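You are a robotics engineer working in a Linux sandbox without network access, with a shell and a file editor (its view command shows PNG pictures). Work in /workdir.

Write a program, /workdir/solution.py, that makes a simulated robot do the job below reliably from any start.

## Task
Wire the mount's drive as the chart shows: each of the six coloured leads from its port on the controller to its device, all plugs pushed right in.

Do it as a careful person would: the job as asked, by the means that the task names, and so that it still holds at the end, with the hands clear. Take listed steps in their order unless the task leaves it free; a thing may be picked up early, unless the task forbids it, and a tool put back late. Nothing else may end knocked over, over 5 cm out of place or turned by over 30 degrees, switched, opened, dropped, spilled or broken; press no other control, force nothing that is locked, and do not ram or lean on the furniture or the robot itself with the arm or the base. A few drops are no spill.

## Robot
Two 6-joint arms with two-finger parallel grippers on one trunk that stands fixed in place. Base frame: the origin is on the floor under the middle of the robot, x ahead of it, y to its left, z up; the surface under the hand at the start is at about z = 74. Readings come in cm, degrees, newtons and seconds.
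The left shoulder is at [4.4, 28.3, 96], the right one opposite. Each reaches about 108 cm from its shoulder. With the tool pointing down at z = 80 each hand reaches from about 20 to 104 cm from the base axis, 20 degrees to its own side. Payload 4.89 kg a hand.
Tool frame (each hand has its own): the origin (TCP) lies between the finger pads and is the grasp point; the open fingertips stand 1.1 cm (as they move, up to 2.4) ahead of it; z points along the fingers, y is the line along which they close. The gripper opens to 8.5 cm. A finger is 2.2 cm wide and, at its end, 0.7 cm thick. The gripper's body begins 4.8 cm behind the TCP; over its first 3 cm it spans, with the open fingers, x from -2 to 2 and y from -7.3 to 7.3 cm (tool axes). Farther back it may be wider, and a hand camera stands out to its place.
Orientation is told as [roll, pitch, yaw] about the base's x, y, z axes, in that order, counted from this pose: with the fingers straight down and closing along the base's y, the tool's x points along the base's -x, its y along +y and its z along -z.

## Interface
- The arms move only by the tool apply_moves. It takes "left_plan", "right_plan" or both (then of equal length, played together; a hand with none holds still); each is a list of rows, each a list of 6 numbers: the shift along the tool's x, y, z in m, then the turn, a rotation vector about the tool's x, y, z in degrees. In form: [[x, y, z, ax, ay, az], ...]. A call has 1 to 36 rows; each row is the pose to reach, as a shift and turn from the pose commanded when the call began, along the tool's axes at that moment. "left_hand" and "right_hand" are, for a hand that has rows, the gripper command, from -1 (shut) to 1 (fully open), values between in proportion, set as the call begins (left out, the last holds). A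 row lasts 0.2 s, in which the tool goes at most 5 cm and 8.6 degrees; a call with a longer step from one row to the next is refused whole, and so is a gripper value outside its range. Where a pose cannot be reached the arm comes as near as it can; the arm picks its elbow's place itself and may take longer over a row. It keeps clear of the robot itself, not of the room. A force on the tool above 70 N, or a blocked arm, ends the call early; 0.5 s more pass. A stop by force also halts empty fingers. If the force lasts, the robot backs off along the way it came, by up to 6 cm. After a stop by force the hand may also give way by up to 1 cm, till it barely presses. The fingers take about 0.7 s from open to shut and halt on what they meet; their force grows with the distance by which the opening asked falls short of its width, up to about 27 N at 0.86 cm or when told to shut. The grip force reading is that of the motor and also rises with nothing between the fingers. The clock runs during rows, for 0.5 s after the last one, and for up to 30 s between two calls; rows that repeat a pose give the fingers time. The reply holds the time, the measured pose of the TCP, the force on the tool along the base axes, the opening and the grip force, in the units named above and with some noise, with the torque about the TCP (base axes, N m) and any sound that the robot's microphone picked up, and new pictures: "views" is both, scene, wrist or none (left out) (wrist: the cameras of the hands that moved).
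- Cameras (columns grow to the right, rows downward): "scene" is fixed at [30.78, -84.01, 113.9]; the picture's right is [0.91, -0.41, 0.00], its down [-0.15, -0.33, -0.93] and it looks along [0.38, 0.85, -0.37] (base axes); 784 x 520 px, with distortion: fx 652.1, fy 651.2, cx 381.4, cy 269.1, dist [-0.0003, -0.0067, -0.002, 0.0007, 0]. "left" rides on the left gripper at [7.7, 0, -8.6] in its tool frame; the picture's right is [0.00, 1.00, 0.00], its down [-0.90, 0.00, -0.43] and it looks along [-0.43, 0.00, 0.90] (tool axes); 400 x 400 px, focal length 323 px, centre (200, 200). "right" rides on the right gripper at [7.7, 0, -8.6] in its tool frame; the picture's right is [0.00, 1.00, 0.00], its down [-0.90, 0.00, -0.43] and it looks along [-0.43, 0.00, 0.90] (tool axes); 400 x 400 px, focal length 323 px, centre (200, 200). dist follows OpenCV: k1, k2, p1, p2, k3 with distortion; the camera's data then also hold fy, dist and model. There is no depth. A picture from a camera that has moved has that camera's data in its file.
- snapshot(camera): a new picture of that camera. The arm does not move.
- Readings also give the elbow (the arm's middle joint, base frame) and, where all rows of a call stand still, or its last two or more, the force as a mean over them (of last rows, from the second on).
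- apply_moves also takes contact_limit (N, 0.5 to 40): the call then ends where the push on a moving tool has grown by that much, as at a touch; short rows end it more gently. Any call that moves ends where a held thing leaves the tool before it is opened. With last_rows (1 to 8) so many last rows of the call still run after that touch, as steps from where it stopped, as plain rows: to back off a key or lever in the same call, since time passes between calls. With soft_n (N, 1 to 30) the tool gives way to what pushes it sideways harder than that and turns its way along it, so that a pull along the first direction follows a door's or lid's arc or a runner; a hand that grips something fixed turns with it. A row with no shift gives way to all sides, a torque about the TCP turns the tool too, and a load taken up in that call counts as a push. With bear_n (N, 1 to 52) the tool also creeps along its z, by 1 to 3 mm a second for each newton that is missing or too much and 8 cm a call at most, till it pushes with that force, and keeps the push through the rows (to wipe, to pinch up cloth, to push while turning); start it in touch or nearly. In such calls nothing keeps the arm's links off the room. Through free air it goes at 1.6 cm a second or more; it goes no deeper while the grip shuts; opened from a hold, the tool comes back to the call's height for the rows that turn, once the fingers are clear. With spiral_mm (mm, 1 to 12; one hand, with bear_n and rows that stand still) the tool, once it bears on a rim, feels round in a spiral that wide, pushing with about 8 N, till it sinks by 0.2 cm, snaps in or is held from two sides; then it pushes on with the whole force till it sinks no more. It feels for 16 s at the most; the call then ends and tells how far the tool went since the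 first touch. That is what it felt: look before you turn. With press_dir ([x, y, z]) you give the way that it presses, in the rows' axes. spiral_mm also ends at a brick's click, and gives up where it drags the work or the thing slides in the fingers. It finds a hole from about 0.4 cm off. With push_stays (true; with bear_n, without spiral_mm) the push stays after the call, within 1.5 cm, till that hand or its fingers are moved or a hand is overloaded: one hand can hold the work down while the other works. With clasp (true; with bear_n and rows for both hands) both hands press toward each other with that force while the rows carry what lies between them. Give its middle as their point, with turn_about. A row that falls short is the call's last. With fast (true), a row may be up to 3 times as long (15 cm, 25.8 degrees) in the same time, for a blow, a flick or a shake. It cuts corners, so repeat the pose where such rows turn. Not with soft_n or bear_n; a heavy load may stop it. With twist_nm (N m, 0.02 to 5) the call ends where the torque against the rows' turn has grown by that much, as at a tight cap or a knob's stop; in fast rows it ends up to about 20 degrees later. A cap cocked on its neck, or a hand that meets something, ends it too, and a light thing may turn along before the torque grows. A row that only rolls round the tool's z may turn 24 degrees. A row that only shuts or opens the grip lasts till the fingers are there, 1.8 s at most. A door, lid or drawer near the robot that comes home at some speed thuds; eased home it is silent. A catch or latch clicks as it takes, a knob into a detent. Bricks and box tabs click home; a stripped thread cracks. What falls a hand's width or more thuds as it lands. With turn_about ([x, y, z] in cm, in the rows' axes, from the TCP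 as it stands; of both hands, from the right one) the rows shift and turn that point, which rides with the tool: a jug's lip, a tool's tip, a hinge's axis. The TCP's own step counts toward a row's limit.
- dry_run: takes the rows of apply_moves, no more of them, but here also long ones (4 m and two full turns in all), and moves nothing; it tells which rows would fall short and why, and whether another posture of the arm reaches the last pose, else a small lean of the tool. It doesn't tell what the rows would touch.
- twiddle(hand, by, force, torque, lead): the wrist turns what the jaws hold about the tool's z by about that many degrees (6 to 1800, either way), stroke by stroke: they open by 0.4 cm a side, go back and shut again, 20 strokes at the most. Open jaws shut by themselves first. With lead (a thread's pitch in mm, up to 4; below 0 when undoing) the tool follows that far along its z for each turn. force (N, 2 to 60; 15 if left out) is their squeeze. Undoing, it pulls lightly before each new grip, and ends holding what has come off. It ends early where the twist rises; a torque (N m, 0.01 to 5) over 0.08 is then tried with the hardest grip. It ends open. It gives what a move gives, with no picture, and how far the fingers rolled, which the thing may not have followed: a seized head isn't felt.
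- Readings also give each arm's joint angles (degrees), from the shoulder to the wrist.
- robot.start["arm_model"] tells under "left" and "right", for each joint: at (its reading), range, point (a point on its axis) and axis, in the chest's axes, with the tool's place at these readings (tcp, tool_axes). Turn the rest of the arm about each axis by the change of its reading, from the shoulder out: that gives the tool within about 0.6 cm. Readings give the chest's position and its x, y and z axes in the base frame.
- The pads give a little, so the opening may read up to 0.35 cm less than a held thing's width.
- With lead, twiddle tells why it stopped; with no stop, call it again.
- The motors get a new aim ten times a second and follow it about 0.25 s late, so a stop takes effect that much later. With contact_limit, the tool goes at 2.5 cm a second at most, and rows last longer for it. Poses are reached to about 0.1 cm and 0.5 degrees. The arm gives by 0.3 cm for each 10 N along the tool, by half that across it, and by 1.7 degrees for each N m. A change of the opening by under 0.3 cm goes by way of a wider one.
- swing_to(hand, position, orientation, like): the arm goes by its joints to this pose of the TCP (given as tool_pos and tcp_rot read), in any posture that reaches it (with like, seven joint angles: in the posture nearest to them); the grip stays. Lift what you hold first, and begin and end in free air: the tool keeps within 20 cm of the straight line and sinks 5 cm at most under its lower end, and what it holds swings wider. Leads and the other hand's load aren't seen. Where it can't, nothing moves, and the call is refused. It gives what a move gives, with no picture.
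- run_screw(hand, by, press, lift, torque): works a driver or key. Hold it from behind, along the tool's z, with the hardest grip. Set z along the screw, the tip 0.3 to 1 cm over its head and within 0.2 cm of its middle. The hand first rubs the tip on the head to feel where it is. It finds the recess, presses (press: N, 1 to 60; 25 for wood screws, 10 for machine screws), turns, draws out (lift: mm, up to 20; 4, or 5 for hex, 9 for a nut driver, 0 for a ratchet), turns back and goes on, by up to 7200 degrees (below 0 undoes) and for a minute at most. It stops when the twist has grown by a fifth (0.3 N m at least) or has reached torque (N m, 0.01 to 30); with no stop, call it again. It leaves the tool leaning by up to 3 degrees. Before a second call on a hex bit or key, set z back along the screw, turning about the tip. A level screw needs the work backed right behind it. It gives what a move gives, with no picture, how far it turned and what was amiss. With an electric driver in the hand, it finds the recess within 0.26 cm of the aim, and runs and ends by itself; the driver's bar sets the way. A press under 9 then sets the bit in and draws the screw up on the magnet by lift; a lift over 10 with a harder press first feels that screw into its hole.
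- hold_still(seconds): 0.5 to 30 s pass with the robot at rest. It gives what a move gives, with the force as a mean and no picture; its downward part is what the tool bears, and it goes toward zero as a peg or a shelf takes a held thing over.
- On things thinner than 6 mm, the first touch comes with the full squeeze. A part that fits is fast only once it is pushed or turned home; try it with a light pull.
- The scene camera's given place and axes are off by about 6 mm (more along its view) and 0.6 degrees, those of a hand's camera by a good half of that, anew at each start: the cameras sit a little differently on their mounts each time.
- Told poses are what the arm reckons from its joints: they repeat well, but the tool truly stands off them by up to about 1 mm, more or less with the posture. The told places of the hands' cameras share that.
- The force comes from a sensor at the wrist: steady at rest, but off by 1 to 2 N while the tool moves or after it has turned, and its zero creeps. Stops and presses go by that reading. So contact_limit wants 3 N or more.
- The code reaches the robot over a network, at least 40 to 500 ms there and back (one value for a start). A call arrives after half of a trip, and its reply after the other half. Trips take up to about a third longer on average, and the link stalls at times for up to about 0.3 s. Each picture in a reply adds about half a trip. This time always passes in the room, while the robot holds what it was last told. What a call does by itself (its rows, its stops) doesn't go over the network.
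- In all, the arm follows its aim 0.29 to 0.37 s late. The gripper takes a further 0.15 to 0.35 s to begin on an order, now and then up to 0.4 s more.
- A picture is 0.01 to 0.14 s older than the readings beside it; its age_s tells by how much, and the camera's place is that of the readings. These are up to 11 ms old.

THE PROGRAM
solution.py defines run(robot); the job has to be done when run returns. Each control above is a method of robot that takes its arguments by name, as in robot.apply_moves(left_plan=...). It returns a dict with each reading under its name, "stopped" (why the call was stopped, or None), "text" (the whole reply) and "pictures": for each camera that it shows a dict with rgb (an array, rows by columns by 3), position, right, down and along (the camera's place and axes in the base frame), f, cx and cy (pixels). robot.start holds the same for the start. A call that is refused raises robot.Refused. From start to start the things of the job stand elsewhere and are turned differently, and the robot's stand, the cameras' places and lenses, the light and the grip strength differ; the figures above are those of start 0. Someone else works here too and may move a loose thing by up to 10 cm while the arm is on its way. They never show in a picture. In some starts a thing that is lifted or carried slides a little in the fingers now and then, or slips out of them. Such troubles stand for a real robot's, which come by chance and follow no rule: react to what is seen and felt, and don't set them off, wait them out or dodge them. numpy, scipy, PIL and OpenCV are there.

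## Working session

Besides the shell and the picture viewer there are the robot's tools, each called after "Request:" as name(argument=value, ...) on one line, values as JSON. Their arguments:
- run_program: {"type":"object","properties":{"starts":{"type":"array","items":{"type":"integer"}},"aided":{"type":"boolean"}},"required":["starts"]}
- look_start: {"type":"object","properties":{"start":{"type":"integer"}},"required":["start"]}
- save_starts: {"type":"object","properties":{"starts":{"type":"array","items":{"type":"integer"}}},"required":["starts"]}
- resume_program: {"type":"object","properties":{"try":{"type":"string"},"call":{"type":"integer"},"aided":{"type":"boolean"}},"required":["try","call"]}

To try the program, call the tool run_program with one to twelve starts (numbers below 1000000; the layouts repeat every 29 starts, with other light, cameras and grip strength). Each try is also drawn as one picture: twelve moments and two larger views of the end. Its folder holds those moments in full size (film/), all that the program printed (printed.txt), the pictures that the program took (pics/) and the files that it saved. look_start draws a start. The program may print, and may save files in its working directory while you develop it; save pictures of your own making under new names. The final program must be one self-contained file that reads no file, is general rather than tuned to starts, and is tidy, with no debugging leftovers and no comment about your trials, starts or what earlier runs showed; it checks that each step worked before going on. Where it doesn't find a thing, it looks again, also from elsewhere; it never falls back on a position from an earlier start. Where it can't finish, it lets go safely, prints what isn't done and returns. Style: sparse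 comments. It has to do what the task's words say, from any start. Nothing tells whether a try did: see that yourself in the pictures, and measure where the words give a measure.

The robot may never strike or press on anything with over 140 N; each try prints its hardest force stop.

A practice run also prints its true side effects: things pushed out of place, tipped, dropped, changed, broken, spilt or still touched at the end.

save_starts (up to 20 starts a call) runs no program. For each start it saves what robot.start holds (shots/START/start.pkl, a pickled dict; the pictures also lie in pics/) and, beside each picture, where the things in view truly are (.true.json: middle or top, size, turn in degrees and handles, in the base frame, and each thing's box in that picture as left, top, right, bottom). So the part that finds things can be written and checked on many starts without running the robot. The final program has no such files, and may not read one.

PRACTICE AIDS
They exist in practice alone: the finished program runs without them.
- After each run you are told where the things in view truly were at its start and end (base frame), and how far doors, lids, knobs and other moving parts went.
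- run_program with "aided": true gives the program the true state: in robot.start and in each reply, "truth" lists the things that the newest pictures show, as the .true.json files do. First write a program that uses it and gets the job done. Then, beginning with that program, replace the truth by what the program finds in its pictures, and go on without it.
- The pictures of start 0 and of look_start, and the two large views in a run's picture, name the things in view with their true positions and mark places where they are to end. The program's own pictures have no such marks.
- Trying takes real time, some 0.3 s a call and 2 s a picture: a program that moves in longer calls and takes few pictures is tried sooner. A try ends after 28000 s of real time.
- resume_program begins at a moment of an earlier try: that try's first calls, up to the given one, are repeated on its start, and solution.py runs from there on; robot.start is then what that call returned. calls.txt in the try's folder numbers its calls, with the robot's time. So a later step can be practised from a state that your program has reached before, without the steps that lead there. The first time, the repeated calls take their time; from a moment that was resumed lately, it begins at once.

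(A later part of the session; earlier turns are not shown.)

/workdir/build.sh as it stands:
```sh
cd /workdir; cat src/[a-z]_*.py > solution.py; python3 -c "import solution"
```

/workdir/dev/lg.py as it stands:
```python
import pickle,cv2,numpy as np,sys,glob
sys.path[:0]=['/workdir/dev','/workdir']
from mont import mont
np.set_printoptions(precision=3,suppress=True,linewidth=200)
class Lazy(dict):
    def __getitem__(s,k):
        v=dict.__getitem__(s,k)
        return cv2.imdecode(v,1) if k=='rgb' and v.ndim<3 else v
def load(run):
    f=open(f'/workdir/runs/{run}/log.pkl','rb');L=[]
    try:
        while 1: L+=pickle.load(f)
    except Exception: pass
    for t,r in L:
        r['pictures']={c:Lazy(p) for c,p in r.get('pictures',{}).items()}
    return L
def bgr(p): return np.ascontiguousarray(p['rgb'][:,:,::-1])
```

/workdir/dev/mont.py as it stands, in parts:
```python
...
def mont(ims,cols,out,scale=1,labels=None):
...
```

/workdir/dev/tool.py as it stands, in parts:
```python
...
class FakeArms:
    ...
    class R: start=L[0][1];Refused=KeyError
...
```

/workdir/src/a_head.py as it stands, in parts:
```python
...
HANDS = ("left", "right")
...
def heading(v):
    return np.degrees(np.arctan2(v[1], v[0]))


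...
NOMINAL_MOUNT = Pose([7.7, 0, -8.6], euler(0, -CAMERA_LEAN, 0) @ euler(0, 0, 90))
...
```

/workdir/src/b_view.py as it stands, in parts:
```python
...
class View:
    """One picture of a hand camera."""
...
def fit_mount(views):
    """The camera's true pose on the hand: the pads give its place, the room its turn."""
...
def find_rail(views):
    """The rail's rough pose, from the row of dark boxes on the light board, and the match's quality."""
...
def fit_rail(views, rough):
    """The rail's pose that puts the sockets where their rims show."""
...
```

```bash
cd /workdir; cat src/e_job.py src/z_dev.py
```

```text
# ---------------------------------------------------------------- the job

ROUNDS = 26
ORDER = ("green", "blue", "red", "yellow", "purple", "white")


def raised(tool):
    """The pose straight above, at a height that clears all plugs and cables."""
    return Pose([*tool.p[:2], max(tool.p[2], TABLE + 11)], tool.R)


def grip_on(plug):
    """The tool pose for holding a plug; the hand leans back to stay clear of the boxes."""
    forward = plug.R[:, 0]
    R = euler(0, np.clip(-np.degrees(np.arcsin(forward[2])), -25, 25) - 12, heading(forward)) @ DOWN
    return Pose(plug.p - 0.15 * forward - 2.1 * R[:, 2], R)


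def between_pads(plug):
    """A plug's pose in the tool frame once the pads have centred and squared it."""
    forward = unit(plug.R[:, 0] * [1, 0, 1])
    return Pose(plug.p * [1, 0, 1], np.c_[forward, [0, 1, 0], np.cross(forward, [0, 1, 0])])


class Job:
    def __init__(self, robot):
        self.arms = Arms(robot)
        self.rail = None
        self.rails = {}
        self.seated = set()
        self.failures, self.hauls = Counter(), Counter()
        self.chance = np.random.default_rng(0)

    def locate_rail(self):
        views = []
        for x, z, tilt in ((58, 103, 22), (50, 106, 15), (64, 103, 30)):
            for y in (10, -5, -20):
                views += self.arms.move({hand: Pose([x, y + 22 * SIDE[hand], z], euler(0, -tilt, 0) @ DOWN)
                                         for hand in HANDS}, opening=8.5, look=True)
            self.rail, quality = find_rail(views)
            debug("rough", self.rail.p, heading(self.rail.R[:, 0]), quality)
            if quality > 0.5:
                return
        raise Trouble("the controller and the devices were not found")

    def calibrate(self, shift):
        looks = ((33, 50, 0, 0), (23, 50, 0, 0), (27, 58, 24, 0), (28, 50, 20, 30), (28, 50, -12, 25),
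                 (27, 58, -24, 0), (28, 50, -20, -30), (28, 50, 12, -25), (26, 68, 0, 0), (27, 36, 0, 0))
        views = []
        for look in looks:
            views += self.arms.move({hand: self.rail @ aim(np.array([3, 20 * SIDE[hand] + shift, 6]), *look)
                                     for hand in HANDS}, settle=3, opening=8.5, look=True)
        for hand in HANDS:
            self.arms.mounts[hand] = fit_mount([v for v in views if v.hand == hand])

    def locate_sockets(self, shift):
        views = []
        for y, tilt in ((15, 58), (7, 45), (0, 62), (-7, 45), (-15, 58)):
            views += self.arms.move({hand: self.rail @ aim(np.array([0, 20 * SIDE[hand] + y + shift, 4]), 19, tilt)
                                     for hand in HANDS}, settle=3, look=True)
        # Each arm reckons its pose a little differently, so each keeps its own rail.
        self.rails = {hand: fit_rail([v for v in views if v.hand == hand], self.rail) for hand in HANDS}
        self.rail = Pose(np.mean([r.p for r in self.rails.values()], 0),
                         euler(yaw=np.mean([heading(r.R[:, 0]) for r in self.rails.values()])))

    def survey(self, wide):
        """The leads as they lie now; a wide survey also takes in the table's near side and ends."""
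        stands = [(19.5, y, *((-17, 33, 11) if k % 2 else (-30, 29, -5))) for k, y in enumerate(np.linspace(-16, 16, 6))]
        if wide:
            stands += [(28, y, *((-24, 32, 12) if k % 3 == 0 else (-40, 32, 8))) for k, y in enumerate(np.linspace(24, -24, 7))]
        views = []
        for spread, y, x, z, pitch in stands:
            R = euler(0, pitch, 0) @ DOWN
            views += self.arms.move({hand: self.rail @ Pose([x, spread * SIDE[hand] + y, z] - R @ NOMINAL_MOUNT.p, R)
                                     for hand in HANDS}, opening=8.5, look=True)
        for y in list(self.seated):
            body = self.rail.out([[[-BODY[0], y, SOCKET_Z]]])
            shares = [v.sample(v.colours[COLOURS.index(SOCKETS[y])], body).item()
                      for v in views if v.sample(v.clear.astype(np.float32), body).item() > 0.9]
            if shares and np.mean(shares) < 0.4:
                debug("gone", y, shares)
                self.seated.remove(y)
        return Scene(views, self.rail, (-50, -64) if wide else (-36, -50), (0, 64 if wide else 50), 0.25)

    def inspect(self):
        """Looks along all sockets and notes which hold their plug right in."""
        views = []
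        for y in (15, 9, 3, -3, -9, -15):
            views += self.arms.move({hand: self.rail @ aim(np.array([0, 19 * SIDE[hand] + y, SOCKET_Z]), 21, 34)
                                     for hand in HANDS}, opening=8.5, look=True)
        self.seated = set()
        for y, colour in SOCKETS.items():
            hand = HANDS[y < 0]
            seat = self.seat(hand, y)
            near = [v for v in views if v.hand == hand and abs(seat.into(v.camera.p)[1]) < 9]
            pose, support = fit_plug(near, colour, seat, (0.5, 0.05, 0.03, 0, 1, 1), 0.3)
            debug("inspect", colour, y, seat.into(pose.p), support)
            if support > 0.55 and seat.into(pose.p)[0] > -0.25:
                self.seated.add(y)

    def park(self, *hands):
        self.arms.move({hand: [raised(self.arms.pose(hand)), Pose([52, 48 * SIDE[hand], 100], DOWN)] for hand in hands})

    def work_with(self, hand):
        self.park(HANDS[hand == "left"])

    def seat(self, hand, y):
        return self.rails[hand] @ Pose([-BODY[0], y, SOCKET_Z])

    def in_socket(self, plug, y):
        x, across, z = self.rail.into(plug.pose.p) - [-BODY[0], y, SOCKET_Z]
        return x > -1.6 and abs(across) < 1 and abs(z) < 1.3

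    def can_take(self, hand, tool, opening):
        """Whether the hand reaches the pose and is clear of the rail and the plugs in it there."""
        x, y, z = self.rail.into(tool.out(gripper_points(opening))).T
        on_plug = (x > -3.8) & (abs(y[:, None] - list(self.seated)) < 0.8).any(1)
        height = np.select([x > 1, x > -0.2, on_plug, x > -1.2], [10.5, 7.8, SOCKET_Z + 0.7, BOARD_Z + 0.1], -1)
        yaw = heading(-tool.R[:, 0]) + 20 * SIDE[hand]
        return reach_left(hand, tool) > 1 and abs(yaw) < 150 and not ((z < height) & (abs(y) < 40)).any()

    def grip_for(self, hand, scene, plug):
        """The best tool pose for taking a plug, and how crowded the fingers' places are."""
        tool = grip_on(plug.pose)
        lowest = tool.out(finger_parts(1.6)[0])[:, 2].min()
        best = None, np.inf
        for floor, penalty in ((TABLE + 0.15, 0), (TABLE + 0.5, 0.15)):
            higher = tool.shifted(UP * max(floor - lowest, 0))
            limit = max(floor, lowest)
            cost = penalty + scene.crowding(plug.colour, plug.pose, limit if limit > TABLE + 0.45 else 0, BODY[1])
            if cost < best[1] and self.can_take(hand, higher, 2.4):
                best = higher, cost
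        return best

    def hand_for(self, *places):
        return max(HANDS, key=lambda hand: min(reach_left(hand, Pose(p, DOWN)) for p in places))

    def pairs(self, scene, colour):
        """A lead's loose plugs, each with the socket that it is to go in."""
        sockets = LEADS[colour].sockets
        free = sorted(set(sockets) - self.seated, reverse=True)
        plugs = [plug for plug in scene.plugs[colour]
                 if not any(self.in_socket(plug, y) for y in self.seated)][:len(free)]
        for plug, y in itertools.product(plugs, free):
            if self.in_socket(plug, y):
                return [(plug, y)]

        # The left leg of the lead's U goes to the left socket, so that no loop forms.
        def side(plug):
            return plug.pose.into(scene.points[colour].mean(0))[1]
        if len(plugs) == 1 and side(plugs[0]) > 0:
            free.reverse()
        return list(zip(sorted(plugs, key=side), free))

    def choose(self, scene):
        """The plug to do next and its socket."""
        options = []
        for rank, colour in enumerate(ORDER):
            sockets = LEADS[colour].sockets
            for plug, y in self.pairs(scene, colour):
                hand = self.hand_for(plug.pose.p, self.rail.out([-BODY[0], y, SOCKET_Z]))
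                crowding = self.grip_for(hand, scene, plug)[1]
                outward = (y - self.rail.into(plug.pose.p)[1]) * np.sign(y - np.mean(sockets))
                cost = (np.clip(crowding - 0.3, 0, 1) + 0.1 * rank - 2 * len(self.seated & set(sockets))
                        - 0.004 * outward + (0.25 + 0.1 * self.chance.random()) * self.failures[colour])
                options.append((cost, plug, y, crowding))
        debug("options", "; ".join(f"{p.colour} {self.rail.into(p.pose.p).round(1)} {heading(p.pose.R[:, 0]):.0f} >{y} c{c:.2f}" for _, p, y, c in sorted(options, key=lambda o: o[0])))
        return min(options, key=lambda option: option[0])[1:3] if options else None

    def look_closely(self, hand, place):
        yaw = heading(self.rail.R[:, 0])
        above = Pose(place + [4.4, 0, 11.5], euler(0, -5, yaw) @ DOWN)
        poses = aim(place, 22, 45, yaw), aim(place, 20, 35, yaw - 45), above, aim(place, 20, 35, yaw + 45)
        views = [self.arms.move({hand: pose}, opening=8.5, look=True)[0] for pose in poses]
        middle = self.rails[hand].into(place)
        return Scene(views, self.rails[hand], middle - 7, middle + 7, 0.15)

    def measure(self, scene, plug):
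        """A plug's exact pose, from a close look."""
        starts = [p.pose for p in scene.plugs[plug.colour] if norm(p.pose.p - plug.pose.p) < 1.5] or [plug.pose]
        fits = [fit_plug(scene.views, plug.colour, starts[0] @ Pose([0, 0, 0], euler(roll)), (0.5, 0.5, 0.5, 25, 20, 15))
                for roll in (0, 90)]
        debug("measure", plug.colour, *[f"{self.rail.into(p.p)} {Rotation.from_matrix(p.R).as_euler('xyz', degrees=True).round(1)} {q:.2f}" for p, q in fits])
        pose, support = max(fits, key=lambda fit: fit[1])
        if support < 0.45:
            raise Trouble(f"the {plug.colour} plug does not show where it was")
        if pose.p[2] < TABLE + 0.88 and abs(pose.R[2, 0]) < 0.07:
            pose = Pose([*pose.p[:2], scene.rail.p[2] + BODY[2]], euler(yaw=heading(pose.R[:, 0])))
        return Plug(plug.colour, pose)

    def lower_onto(self, hand, tool, opening):
        """Brings the fingers down round something."""
        self.arms.move({hand: [raised(tool), tool.shifted(4 * UP)]}, opening=opening, settle=1)
        self.arms.move({hand: tool}, step=0.5, settle=1, contact_limit=6)
        if norm(self.arms.pose(hand).p - tool.p) > 0.3:
            self.rise(hand)
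            raise Trouble("the fingers met something on their way down")

    def rise(self, hand, **options):
        return self.arms.move({hand: raised(self.arms.pose(hand))}, step=2, **options)

    def let_go(self, hand, **options):
        self.arms.nudge(hand, opening=max(2.3, self.arms.opening(hand) + 0.6))
        return self.rise(hand, **options)

    def held_now(self, view, colour, held, slack=(0.15, 0.05, 0.25, 0, 5, 2)):
        """The plug's pose in the hand, corrected if the view shows that it has slid."""
        seen, support = fit_plug([view], colour, view.tool @ held, slack, 0.6)
        seen = between_pads(view.tool.inverse() @ seen)
        slide = norm(view.project(seen.p, view.mount) - view.project(held.p, view.mount))
        debug("held", self.arms.opening(view.hand), held.p, held.into(seen.p), turn_vector(held.R.T @ seen.R)[1], slide, support)
        if support < 0.35:
            raise Trouble(f"the {colour} plug does not sit well in the fingers")
        return seen if slide > 2.5 else held

    def pick(self, hand, plug, tool):
        """Takes a plug and gives its pose in the hand."""
        self.lower_onto(hand, tool, 2.4)
        view, = self.arms.nudge(hand, opening=0, look=True)
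        try:
            if not 1.28 < self.arms.opening(hand) < 1.66:
                raise Trouble(f"the {plug.colour} plug was not gripped squarely")
            return self.held_now(view, plug.colour, between_pads(view.tool.inverse() @ plug.pose))
        except Trouble:
            self.let_go(hand)
            raise

    def carry(self, hand, goal):
        start = self.arms.pose(hand)
        view, = self.arms.move({hand: [raised(start), raised(goal), goal]}, step=2.5, contact_limit=8, look=True)
        if self.arms.opening(hand) < 1.2:
            raise Trouble("the plug slipped out of the fingers")
        if norm(self.arms.pose(hand).p - goal.p) > 0.5:
            raise Trouble("the lead caught on its way")
        return view

    def push(self, hand, held, seat, tip):
        """Pushes the plug along the socket's axis; gives whether it snapped home and the gap left."""
        ahead, rest = seat.R[:, 0], self.arms.force(hand)
        snapped = False
        for step in [0.6] + [0.3] * 12:
            self.arms.nudge(hand, step * ahead)
            gap = -seat.into(self.arms.pose(hand).out(held.p))[0]
            force = (rest - self.arms.force(hand)) @ ahead
            snapped |= "snap" in str(self.arms.now.get("heard"))
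            if force > (12 if snapped else 8 if gap > tip - 0.3 else 22) or gap < -0.5:
                break
        debug("push", snapped, gap - tip * (not snapped), rest - self.arms.force(hand))
        for _ in range(2):
            load = self.arms.force(hand) - rest
            if norm(load) > 3:
                self.arms.nudge(hand, 0.033 * load)
        return snapped, gap

    def plug_in(self, hand, colour, y, held):
        seat, tip = self.seat(hand, y), LEADS[colour].tip

        def tool(gap, dy=0.0, dz=0.0):
            return seat @ Pose([-gap, dy, dz]) @ held.inverse()

        view = self.carry(hand, tool(tip + 1))
        for dy, dz in ((0, 0), (0, 0.17), (0, -0.17), (0, 0.34), (0, -0.34), (0.15, 0), (-0.15, 0)):
            held = self.held_now(view, colour, held)
            self.arms.place(hand, tool(tip + 0.35, dy, dz))
            snapped, gap = self.push(hand, held, seat, tip)
            if snapped or gap < tip - 0.6:
                return snapped
            view, = self.arms.nudge(hand, -0.9 * seat.R[:, 0], look=True)
        raise Trouble(f"the {colour} plug did not go in")

    def set_down(self, hand, scene, colour, y, held, roll=0):
        """Lays the plug on a free spot before its socket."""
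        if self.arms.opening(hand) > 0.2:
            inward = np.sign(np.mean(LEADS[colour].sockets) - y)
            spots = self.rail.out(corners(range(-20, -7), y + inward * np.arange(-2, 10), (BODY[2] + 0.2,)))
            score = np.minimum(scene.room(colour, spots), 3.5) - 0.05 * norm(spots - self.arms.pose(hand).p)
            tool = Pose(spots[score.argmax()], self.rail.R @ euler(roll)) @ held.inverse()
            tool = tool.shifted(UP * max(TABLE + 0.3 - tool.out(gripper_points(2.4))[:, 2].min(), 0))
            self.arms.move({hand: [raised(self.arms.pose(hand)), raised(tool), tool]}, step=2.5, contact_limit=8)
        self.let_go(hand)

    def haul(self, scene, colour, path):
        """Draws a lead by its cable so that the plug at the head of path comes to lie free."""
        self.hauls[colour] += 1
        anchors = [self.rail.out([-3.8, y, 0]) for y in self.seated if SOCKETS[y] == colour]
        pulls = np.array(list(itertools.product((-80, -40, 0, 40, 80), (4, 7, 10, 14))))
        options = []
        for k in range(2, len(path) - 1):
            way = unit((path[k + 1] - path[k - 1]) * [1, 1, 0])
            level = Pose(path[k], euler(yaw=(heading(way) + 90) % 180 - 90))
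            tool = Pose([*path[k, :2], max(path[k, 2] - 0.7, TABLE + 0.05) + fingertip(1)], level.R @ DOWN)
            crowding = scene.crowding(colour, level, 0, 0.5)
            shifts = np.array([length * euler(yaw=angle) @ way for angle, length in pulls])
            chain = np.vstack([path[k:0:-3], path[0], path[0] + SLEEVE_END * unit(path[0] - path[1])])
            for (angle, length), shift, ends in zip(pulls, shifts, dragged(chain, shifts)):
                goal = tool.shifted(shift)
                x, y, _ = self.rail.into(goal.p)
                if not (-36 < x < -6 and abs(y) < 42) or any(norm(goal.p - a) > CABLE_LENGTH - k - 5 for a in anchors):
                    continue
                plug = Pose([*ends[-1, :2], TABLE + BODY[2]], euler(yaw=heading(ends[-1] - ends[-2])))
                cost = (3 * crowding + max(self.rail.into(plug.p)[0] + 8, 0) + 0.05 * (k + length) + 0.004 * abs(angle)
                        + 0.03 * max(abs(heading(plug.R[:, 0])) - 80, 0) + 0.3 * (self.hauls[colour] - 1) * self.chance.random())
                options.append([cost, tool, goal, plug.p, k])
        if options:
            for option, room in zip(options, scene.room(colour, [option[3] for option in options])):
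                option[0] += max(3.5 - room, 0)
        for cost, tool, goal, end, k in sorted(options, key=lambda option: option[0]):
            hand = self.hand_for(tool.p, goal.p)
            if self.can_take(hand, tool, 1.8) and self.can_take(hand, goal, 1.8):
                break
        else:
            raise Trouble(f"the {colour} lead cannot be drawn free")
        debug("haul", colour, cost, k, len(path), self.rail.into([tool.p, goal.p, end]).round(1).tolist())
        self.work_with(hand)
        self.lower_onto(hand, tool, 1.8)
        self.arms.nudge(hand, opening=0, look=True)  # DEV look
        debug("cable", self.arms.opening(hand))
        if 0.12 < self.arms.opening(hand) < 0.65:
            self.arms.move({hand: [tool.shifted(2.5 * UP), goal.shifted(2.5 * UP), goal.shifted(0.4 * UP)]},
                           step=2, contact_limit=8, look=True)  # DEV look
        self.let_go(hand)

    def connect(self, survey, plug, y):
        colour = plug.colour
        hand = self.hand_for(plug.pose.p, self.rail.out([-BODY[0], y, SOCKET_Z]))
        seat = self.seat(hand, y)
        self.work_with(hand)
        scene = self.look_closely(hand, plug.pose.p)
        plug = self.measure(scene, plug)
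        if self.in_socket(plug, y):
            held = self.pick(hand, plug, grip_on(plug.pose))
            snapped, _ = self.push(hand, held, seat, np.inf)
        else:
            tool, crowding = self.grip_for(hand, scene, plug)
            debug("crowding", crowding)
            if crowding > 0.5 * (1 + self.hauls[colour]):
                return self.free(Scene(survey.views + scene.views, self.rail, (-40, -54), (0, 54), 0.25), plug)
            held = self.pick(hand, plug, tool)
            if len(LEADS[colour].rim) == 2 and self.arms.opening(hand) < 1.48:
                self.set_down(hand, survey, colour, y, held, 55 * (-1) ** self.failures[colour])
                raise Trouble(f"the {colour} plug lay on its side")
            try:
                snapped = self.plug_in(hand, colour, y, held)
            except Trouble:
                self.set_down(hand, survey, colour, y, held)
                raise
        pose, support = fit_plug(self.let_go(hand, look=True), colour, seat, (0.5, 0.1, 0, 0, 0, 2), 0.3)
        debug("seated", colour, y, seat.into(pose.p), support)
        if support < 0.5 or seat.into(pose.p)[0] < (-0.3 if snapped else -0.15):
            raise Trouble(f"the {colour} plug is not right in")
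        self.seated.add(y)
        self.failures[colour] = self.hauls[colour] = 0

    def free(self, scene, plug):
        self.haul(scene, plug.colour, scene.cable(plug))

    def uncover(self, scene, colour):
        """Draws out a lead whose loose plug does not show, following its cable from the other end."""
        ends = [Plug(colour, self.seat("left", y)) for y in self.seated if SOCKETS[y] == colour]
        if not ends:
            raise Trouble(f"the {colour} lead was not found")
        self.haul(scene, colour, scene.cable(ends[0])[::-1])

    def wire(self):
        for _ in range(ROUNDS):
            if len(self.seated) == len(SOCKETS):
                self.inspect()
                if len(self.seated) == len(SOCKETS):
                    return
            scene = self.survey(False)
            missing = [c for y, c in SOCKETS.items() if y not in self.seated and not self.pairs(scene, c)]
            if missing:
                debug("missing", missing)
                scene = self.survey(True)
            choice = self.choose(scene)
            colour = choice[0].colour if choice else missing[0]
            try:
                if not choice:
                    self.uncover(scene, colour)
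                elif self.failures[colour] >= 2 * (self.hauls[colour] + 1) and not self.in_socket(*choice):
                    self.free(scene, choice[0])
                else:
                    self.connect(scene, *choice)
            except Trouble as trouble:
                debug("TROUBLE", trouble)
                self.failures[colour] += 1


def run(robot):
    job = Job(robot)
    job.locate_rail()
    job.calibrate(0)
    job.locate_sockets(0)
    job.wire()
    print(len(job.seated))
    job.park(*HANDS)


import pickle, sys, time, traceback, resource
np.set_printoptions(precision=2, suppress=True, linewidth=250, legacy="1.25")
cv2.setNumThreads(1)
_N = [-1]
def debug(*a):
    s = " ".join(f"{x:.3f}" if isinstance(x, (float, np.floating)) else str(x) for x in a)
    if _N[0] >= 0:
        with open("log.txt", "a") as f: f.write(f"[{_N[0]}] " + s + "\n")
    else: print(s)
def _keep(tag, r, k):
    q = dict(r); q["pictures"] = {c: dict(p, rgb=cv2.imencode(".png", p["rgb"])[1]) for c, p in r.get("pictures", {}).items()}
    q["args"] = k; q["wall"] = time.time()
    _N[0] += 1
    with open("log.pkl", "ab") as f: pickle.dump([(tag, q)], f)
class _Rec:
    def __init__(s, r):
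        s.r, s.start, s.Refused = r, r.start, r.Refused
        _keep("start", r.start, {})
    def __getattr__(s, name):
        def f(**k):
            tag = "/".join([q.name for q in traceback.extract_stack()[:-1] if q.name not in ("play", "move", "nudge")][-2:])
            r = getattr(s.r, name)(**k)
            _keep(tag, r, k)
            if r.get("stopped") or r.get("heard") not in (None, "snap") or "out of reach" in r["text"]:
                debug("   !", tag, str(r.get("stopped")).split(";")[0].replace("the force on the tool changed by as much as was asked", "FORCE"), r.get("heard"), [l[:100] for l in r["text"].split("\n") if "out of reach" in l])
            return r
        return f
_run = run
def run(robot):
    t0, c0 = time.time(), time.process_time()
    try:
        _run(_Rec(robot))
    except Exception:
        debug(traceback.format_exc()); print(traceback.format_exc()[-200:])
    finally:
        debug("real", time.time() - t0, "cpu", time.process_time() - c0, "MB", resource.getrusage(0).ru_maxrss // 1000)
```

```bash
cd /workdir; cat dev/tool.py; cat dev/tv.py; cat dev/pics.py; ls runs | tail -40; ls shots | head -50; df -h . | tail -1
```

```text
from lg import *
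import solution as S, re, time
from solution import *
PAL=np.array([(0,0,255),(0,220,220),(255,80,0),(0,200,0),(255,255,255),(255,0,180)])
def setup(run):
    L=load(run)
    cal=[r for t,r in L if t.endswith('calibrate')][-10:]
    old=S.debug;S.debug=lambda *a:None
    try:
        M,RL=pickle.load(open(f'/workdir/runs/{run}/cal.pkl','rb'))
    except Exception:
        M={h:fit_mount([View(r,h,NOMINAL_MOUNT) for r in cal]) for h in HANDS}
        txt=open(f'/workdir/runs/{run}/log.txt').read()
        rough=Pose(np.array(re.search(r'rail left \[(.*?)\]',txt).group(1).split(),float))
        RL={h:fit_rail([View(r,h,M[h]) for t,r in L if t.endswith('locate_sockets')],rough) for h in HANDS}
        pickle.dump((M,RL),open(f'/workdir/runs/{run}/cal.pkl','wb'))
    S.debug=old
    return L,M,RL
def vw(L,M,ks): return [View(L[k][1],h,M[h]) for k in ks for h in HANDS if h in L[k][1]['pictures']]
def maskim(v): return np.ascontiguousarray(np.where(v.clear[...,None],np.einsum('khw,kc->hwc',np.array(list(v.colours.values()))/255,PAL).clip(0,255),v.rgb[...,::-1]).astype(np.uint8))
def topview(sc,k=7):
    im=np.zeros((52*k,112*k,3),np.uint8)+50
    def px(p): q=sc.rail.into(p);return (int((56-q[1])*k),int((1-q[0])*k))
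    al=[(p[2],c,p) for c in range(6) for p in sc.points[COLOURS[c]]]
    for z,c,p in sorted(al,key=lambda a:a[0]): cv2.circle(im,px(p),1,[int(x) for x in PAL[c]*(1 if z>74.5 else .6)],-1)
    for p in sum(sc.plugs.values(),[]):
        cv2.polylines(im,[np.array([px(q) for q in p.pose.out([[-1.4,.8,0],[1.4,.8,0],[2.6,0,0],[1.4,-.8,0],[-1.4,-.8,0]])])],True,(0,0,0) ,1)
    for c in COLOURS:
        if sc.plugs[c]:
            P=sc.cable(sc.plugs[c][0])
            for i,q in enumerate(P): cv2.circle(im,px(q),3 if i==19 else 1,(0,0,0) if i!=19 else (255,255,0),-1)
    return im
def truth(r):
    out=[]
    for t in r.get('truth',[]):
        if 'plug' in t['name']:
            c=t['name'].split()[0];R=euler(yaw=t['yaw']+90)
            out.append((c,Pose(np.array(t['centre'])-R[:,0]*(LEADS[c].tip-1)/2,R),t))
    return out
def crop(v,pose,colour=None,k=4,r=50,mask=False):
    im=maskim(v) if mask else (255*(v.rgb[...,::-1]/255)**.7).astype(np.uint8)
    c=v.project(pose.p)
    A=np.array([[k,0,k*(r-c[0])],[0,k,k*(r-c[1])]])
    o=cv2.warpAffine(np.ascontiguousarray(im),A,(2*r*k,2*r*k),flags=cv2.INTER_CUBIC)
    P=corners((-1,1),(-1,1),(-1,1))*BODY
    q=(v.project(pose.out(P))-c+r)*k
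    for i,j in itertools.combinations(range(8),2):
        if (P[i]!=P[j]).sum()==1: cv2.line(o,tuple(q[i].astype(int)),tuple(q[j].astype(int)),(0,255,0) if colour!='green' else (0,0,255),1)
    if colour:
        q=(v.project(pose.out([[1.4+LEADS[colour].tip,0,0],[-2.4,0,0]]))-c+r)*k
        for a in q: cv2.circle(o,tuple(a.astype(int)),2,(255,0,255),-1)
    return o
def groups(L,tag):
    ks=[k for k,(t,r) in enumerate(L) if t.endswith(tag) and r.get('pictures')]
    return [list(g) for g in np.split(ks,np.where(np.diff(ks)>1)[0]+1)] if ks else []
def timing(L):
    from collections import defaultdict
    T=defaultdict(lambda:np.zeros(4))
    for (t0,a),(t,b) in zip(L[1:],L[2:]):
        if 't' in a and 't' in b: T[t]+=[1,b['wall']-a['wall'],b['t']-a['t'],len(b['pictures'])]
    for t,v in T.items():print(t,v.round())
class FakeArms:
    def __getattr__(s,n):
        if n=='opening': return lambda h:0.4
        if n=='pose': return lambda h:s.last
        def f(*a,**k):
            if n=='move':
                p=list(a[0].values())[0];s.last=p[-1] if isinstance(p,list) else p
        return f
    last=Pose([50,0,100],DOWN)
def fakejob(L,RL,seated=()):
    class R: start=L[0][1];Refused=KeyError
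    j=Job(R);j.rails=RL;j.rail=RL['left'];j.seated=set(seated);j.arms=FakeArms();return j
from tool import *
import resource
import os;H=int(os.environ.get('H',52));ims=[];lab=[]
for a in sys.argv[1:]:
    run,ks=a.split(':');L,M,RL=setup(run);G=groups(L,'survey')
    for k in map(int,ks.split(',')):
        g=[g for g in G if g[0]<=k][-1][-13:]
        t0=time.time();sc=Scene(vw(L,M,g),RL['left'],(-50,-54),(0,54),.25);ims.append(topview(sc)[:H*7]);print(' '.join(f'{c[0]}{s:.2f}' for c,s,p in sc.found),round(time.time()-t0,1)) if os.environ.get('V') else 0;lab.append(f'{run} {g[0]}-{g[-1]}')
mont(ims,2,'../v/b.png',1,lab)
from tool import *
run=sys.argv[1];L=load(run)
ims=[];lab=[]
for a in sys.argv[2:]:
    ks=range(int(a.split('-')[0]),int(a.split('-')[-1])+1)
    for k in ks:
        for c,p in L[k][1]['pictures'].items():
            im=(255*(bgr(p)/255)**.75).astype(np.uint8)
            ims.append(im if c=='scene' else im[::-1,::-1].copy());lab.append(f"{k} {L[k][0].split('/')[-1]} {c[0]}")
mont(ims,4 if len(ims)!=5 and len(ims)<17 else 5,'../v/a.png',1 if len(ims)<13 else .8,lab)
002_start1
004_start0
005_start0
005_start29
005_start58
006_start0
007_start17
007_start19
007_start3
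007_start5
008_start0
009_start1
009_start12
009_start13
009_start17
009_start19
009_start2
009_start21
009_start24
009_start3
009_start4
009_start5
009_start9
0
1
10
11
12
13
14
15
16
17
18
19
2
20
21
22
23
24
25
26
27
28
29
3
30
31
4
5
6
7
8
9
/dev/vda        252G  3.3G   78G   5% /
```

View /workdir/start0/pics/000_scene.png

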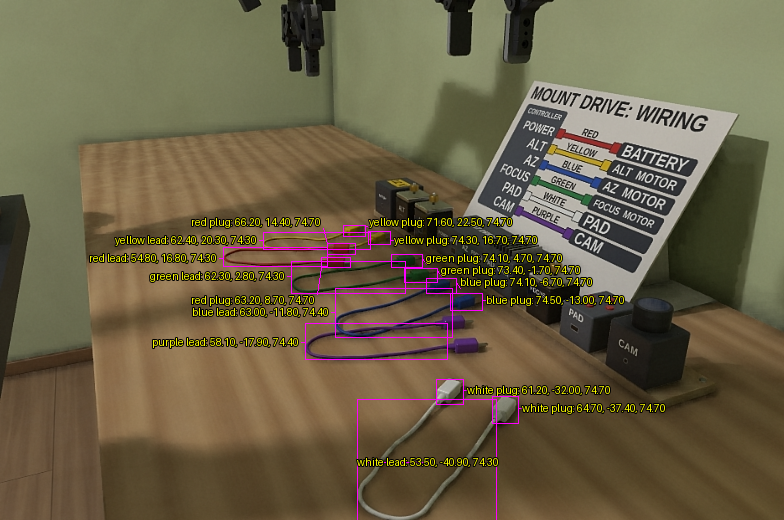

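```bash
cd /workdir; sh build.sh; cd dev; cat lg.py mont.py; cat > t_rail.py <<'E'
from tool import *
for run in sys.argv[1:]:
    L=load(run)
    cal=[r for t,r in L if t.endswith('calibrate')][-10:]
    M={h:fit_mount([View(r,h,NOMINAL_MOUNT) for r in cal]) for h in HANDS}
    vs=[View(r,h,NOMINAL_MOUNT) for t,r in L if t.endswith('locate_rail') for h in HANDS]
    rough,q=find_rail(vs);print(run,rough.p,heading(rough.R[:,0]),q)
    for h in HANDS:
        t0=time.time()
        try: fit_rail([View(r,h,M[h]) for t,r in L if t.endswith('locate_sockets')],rough)
        except Trouble as e: print(e)
        print(time.time()-t0)
E
python3 t_rail.py 009_start4 009_start24 009_start2 009_start9 2>&1 | tail -50
```

```text
import pickle,cv2,numpy as np,sys,glob
sys.path[:0]=['/workdir/dev','/workdir']
from mont import mont
np.set_printoptions(precision=3,suppress=True,linewidth=200)
class Lazy(dict):
    def __getitem__(s,k):
        v=dict.__getitem__(s,k)
        return cv2.imdecode(v,1) if k=='rgb' and v.ndim<3 else v
def load(run):
    f=open(f'/workdir/runs/{run}/log.pkl','rb');L=[]
    try:
        while 1: L+=pickle.load(f)
    except Exception: pass
    for t,r in L:
        r['pictures']={c:Lazy(p) for c,p in r.get('pictures',{}).items()}
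    return L
def bgr(p): return np.ascontiguousarray(p['rgb'][:,:,::-1])
import sys,cv2,numpy as np
def mont(ims,cols,out,scale=1,labels=None):
    ims=[cv2.imread(i) if isinstance(i,str) else i for i in ims]
    ims=[cv2.resize(i,None,fx=scale,fy=scale,interpolation=cv2.INTER_CUBIC if scale>=1 else cv2.INTER_AREA) for i in ims]
    h=max(i.shape[0] for i in ims);w=max(i.shape[1] for i in ims)
    rows=(len(ims)+cols-1)//cols
    M=np.zeros((rows*h,cols*w,3),np.uint8)
    for k,i in enumerate(ims):
        if i.ndim==2:i=cv2.cvtColor(i,cv2.COLOR_GRAY2BGR)
        r,c=divmod(k,cols);M[r*h:r*h+i.shape[0],c*w:c*w+i.shape[1]]=i
        if labels: cv2.putText(M,str(labels[k]),(c*w+3,r*h+14),0,0.5,(0,255,255),1)
    cv2.imwrite(out,M)
if __name__=='__main__':
    fs=sys.argv[4:]
    mont(fs,int(sys.argv[2]),sys.argv[1],float(sys.argv[3]),[f.replace('/pics','')[-22:] for f in fs])
mount left [ 7.41 -0.13 -8.22 -0.04 -0.17 -0.33] 2766 0.136 0.130
mount right [ 7.94 -0.13 -9.05  0.35 -0.01  0.23] 2459 0.117 0.100
009_start4 [ 85.08 -10.77  74.  ] 1.0 0.75387454
rail left [ 84.41 -11.    74.03] [0.01 0.   0.01] [-0.66 -0.23  0.03] 12 0.128 0.337
0.4540114402770996
rail right [ 84.46 -10.91  74.01] [0.06 0.   0.09] [-0.61 -0.14  0.01] 14 0.098 0.557
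0.4585552215576172
mount left [ 7.69 -0.   -8.75  0.03 -0.38  0.3 ] 3337 0.132 0.064
mount right [ 7.79  0.06 -8.3   0.13  0.04 -0.18] 1803 0.152 0.098
009_start24 [84.99 -5.77 74.  ] 1.0 0.7496263
rail left [84.46 -5.99 73.99] [-0.01 -0.    0.04] [-0.53 -0.22 -0.01] 12 0.072 0.323
0.46695828437805176
rail right [84.4  -6.01 73.98] [-0.02 -0.    0.03] [-0.59 -0.24 -0.02] 14 0.074 0.287
0.47202157974243164
mount left [ 8.08  0.17 -8.65  0.07  0.23 -0.45] 1871 0.109 0.143
mount right [ 7.54  0.01 -8.63 -0.24  0.06  0.47] 2109 0.145 0.141
009_start2 [89.78 -6.32 74.  ] -1.0 0.76678
rail left [89.41 -5.98 73.99] [-0.02  0.   -0.02] [-0.37  0.34 -0.01] 13 0.179 0.503
0.4961075782775879
rail right [89.43 -5.96 74.  ] [-0.03  0.   -0.06] [-0.35  0.36 -0.  ] 13 0.125 0.475
0.45381617546081543
mount left [ 7.71 -0.22 -8.7   0.39  0.2  -0.03] 1717 0.127 0.169
mount right [ 7.64 -0.46 -8.51 -0.25  0.03  0.09] 1916 0.152 0.096
009_start9 [79.88 -5.75 74.  ] 0.0 0.6455021
rail left [79.44 -5.98 74.04] [-0.08  0.   -0.05] [-0.44 -0.23  0.04] 13 0.071 0.418
0.49045538902282715
rail right [79.41 -5.98 73.98] [0.07 0.   0.06] [-0.47 -0.23 -0.02] 12 0.123 0.489
0.4558689594268799
```

```bash
cd /workdir/dev; cat > t_init.py <<'E'
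from tool import *
import glob
ims=[];lab=[]
for s in range(0,29):
    im=cv2.imread(f'/workdir/shots/{s}/pics/000_scene.png')
    if im is None: im=cv2.imread(glob.glob(f'/workdir/shots/{s}/pics/*scene.png')[0])
    ims.append((255*(im[170:520,130:600]/255)**.75).astype(np.uint8));lab.append(str(s))
mont(ims[:15],4,'../v/a.png',1,lab[:15])
mont(ims[15:],4,'../v/b.png',1,lab[15:])
E
python3 t_init.py; ls ../shots/0 ../shots/0/pics
```

```text
../shots/0:
pics
start.pkl

../shots/0/pics:
000_left.json
000_left.png
000_left.true.json
000_right.json
000_right.png
000_right.true.json
000_scene.json
000_scene.png
000_scene.true.json
```

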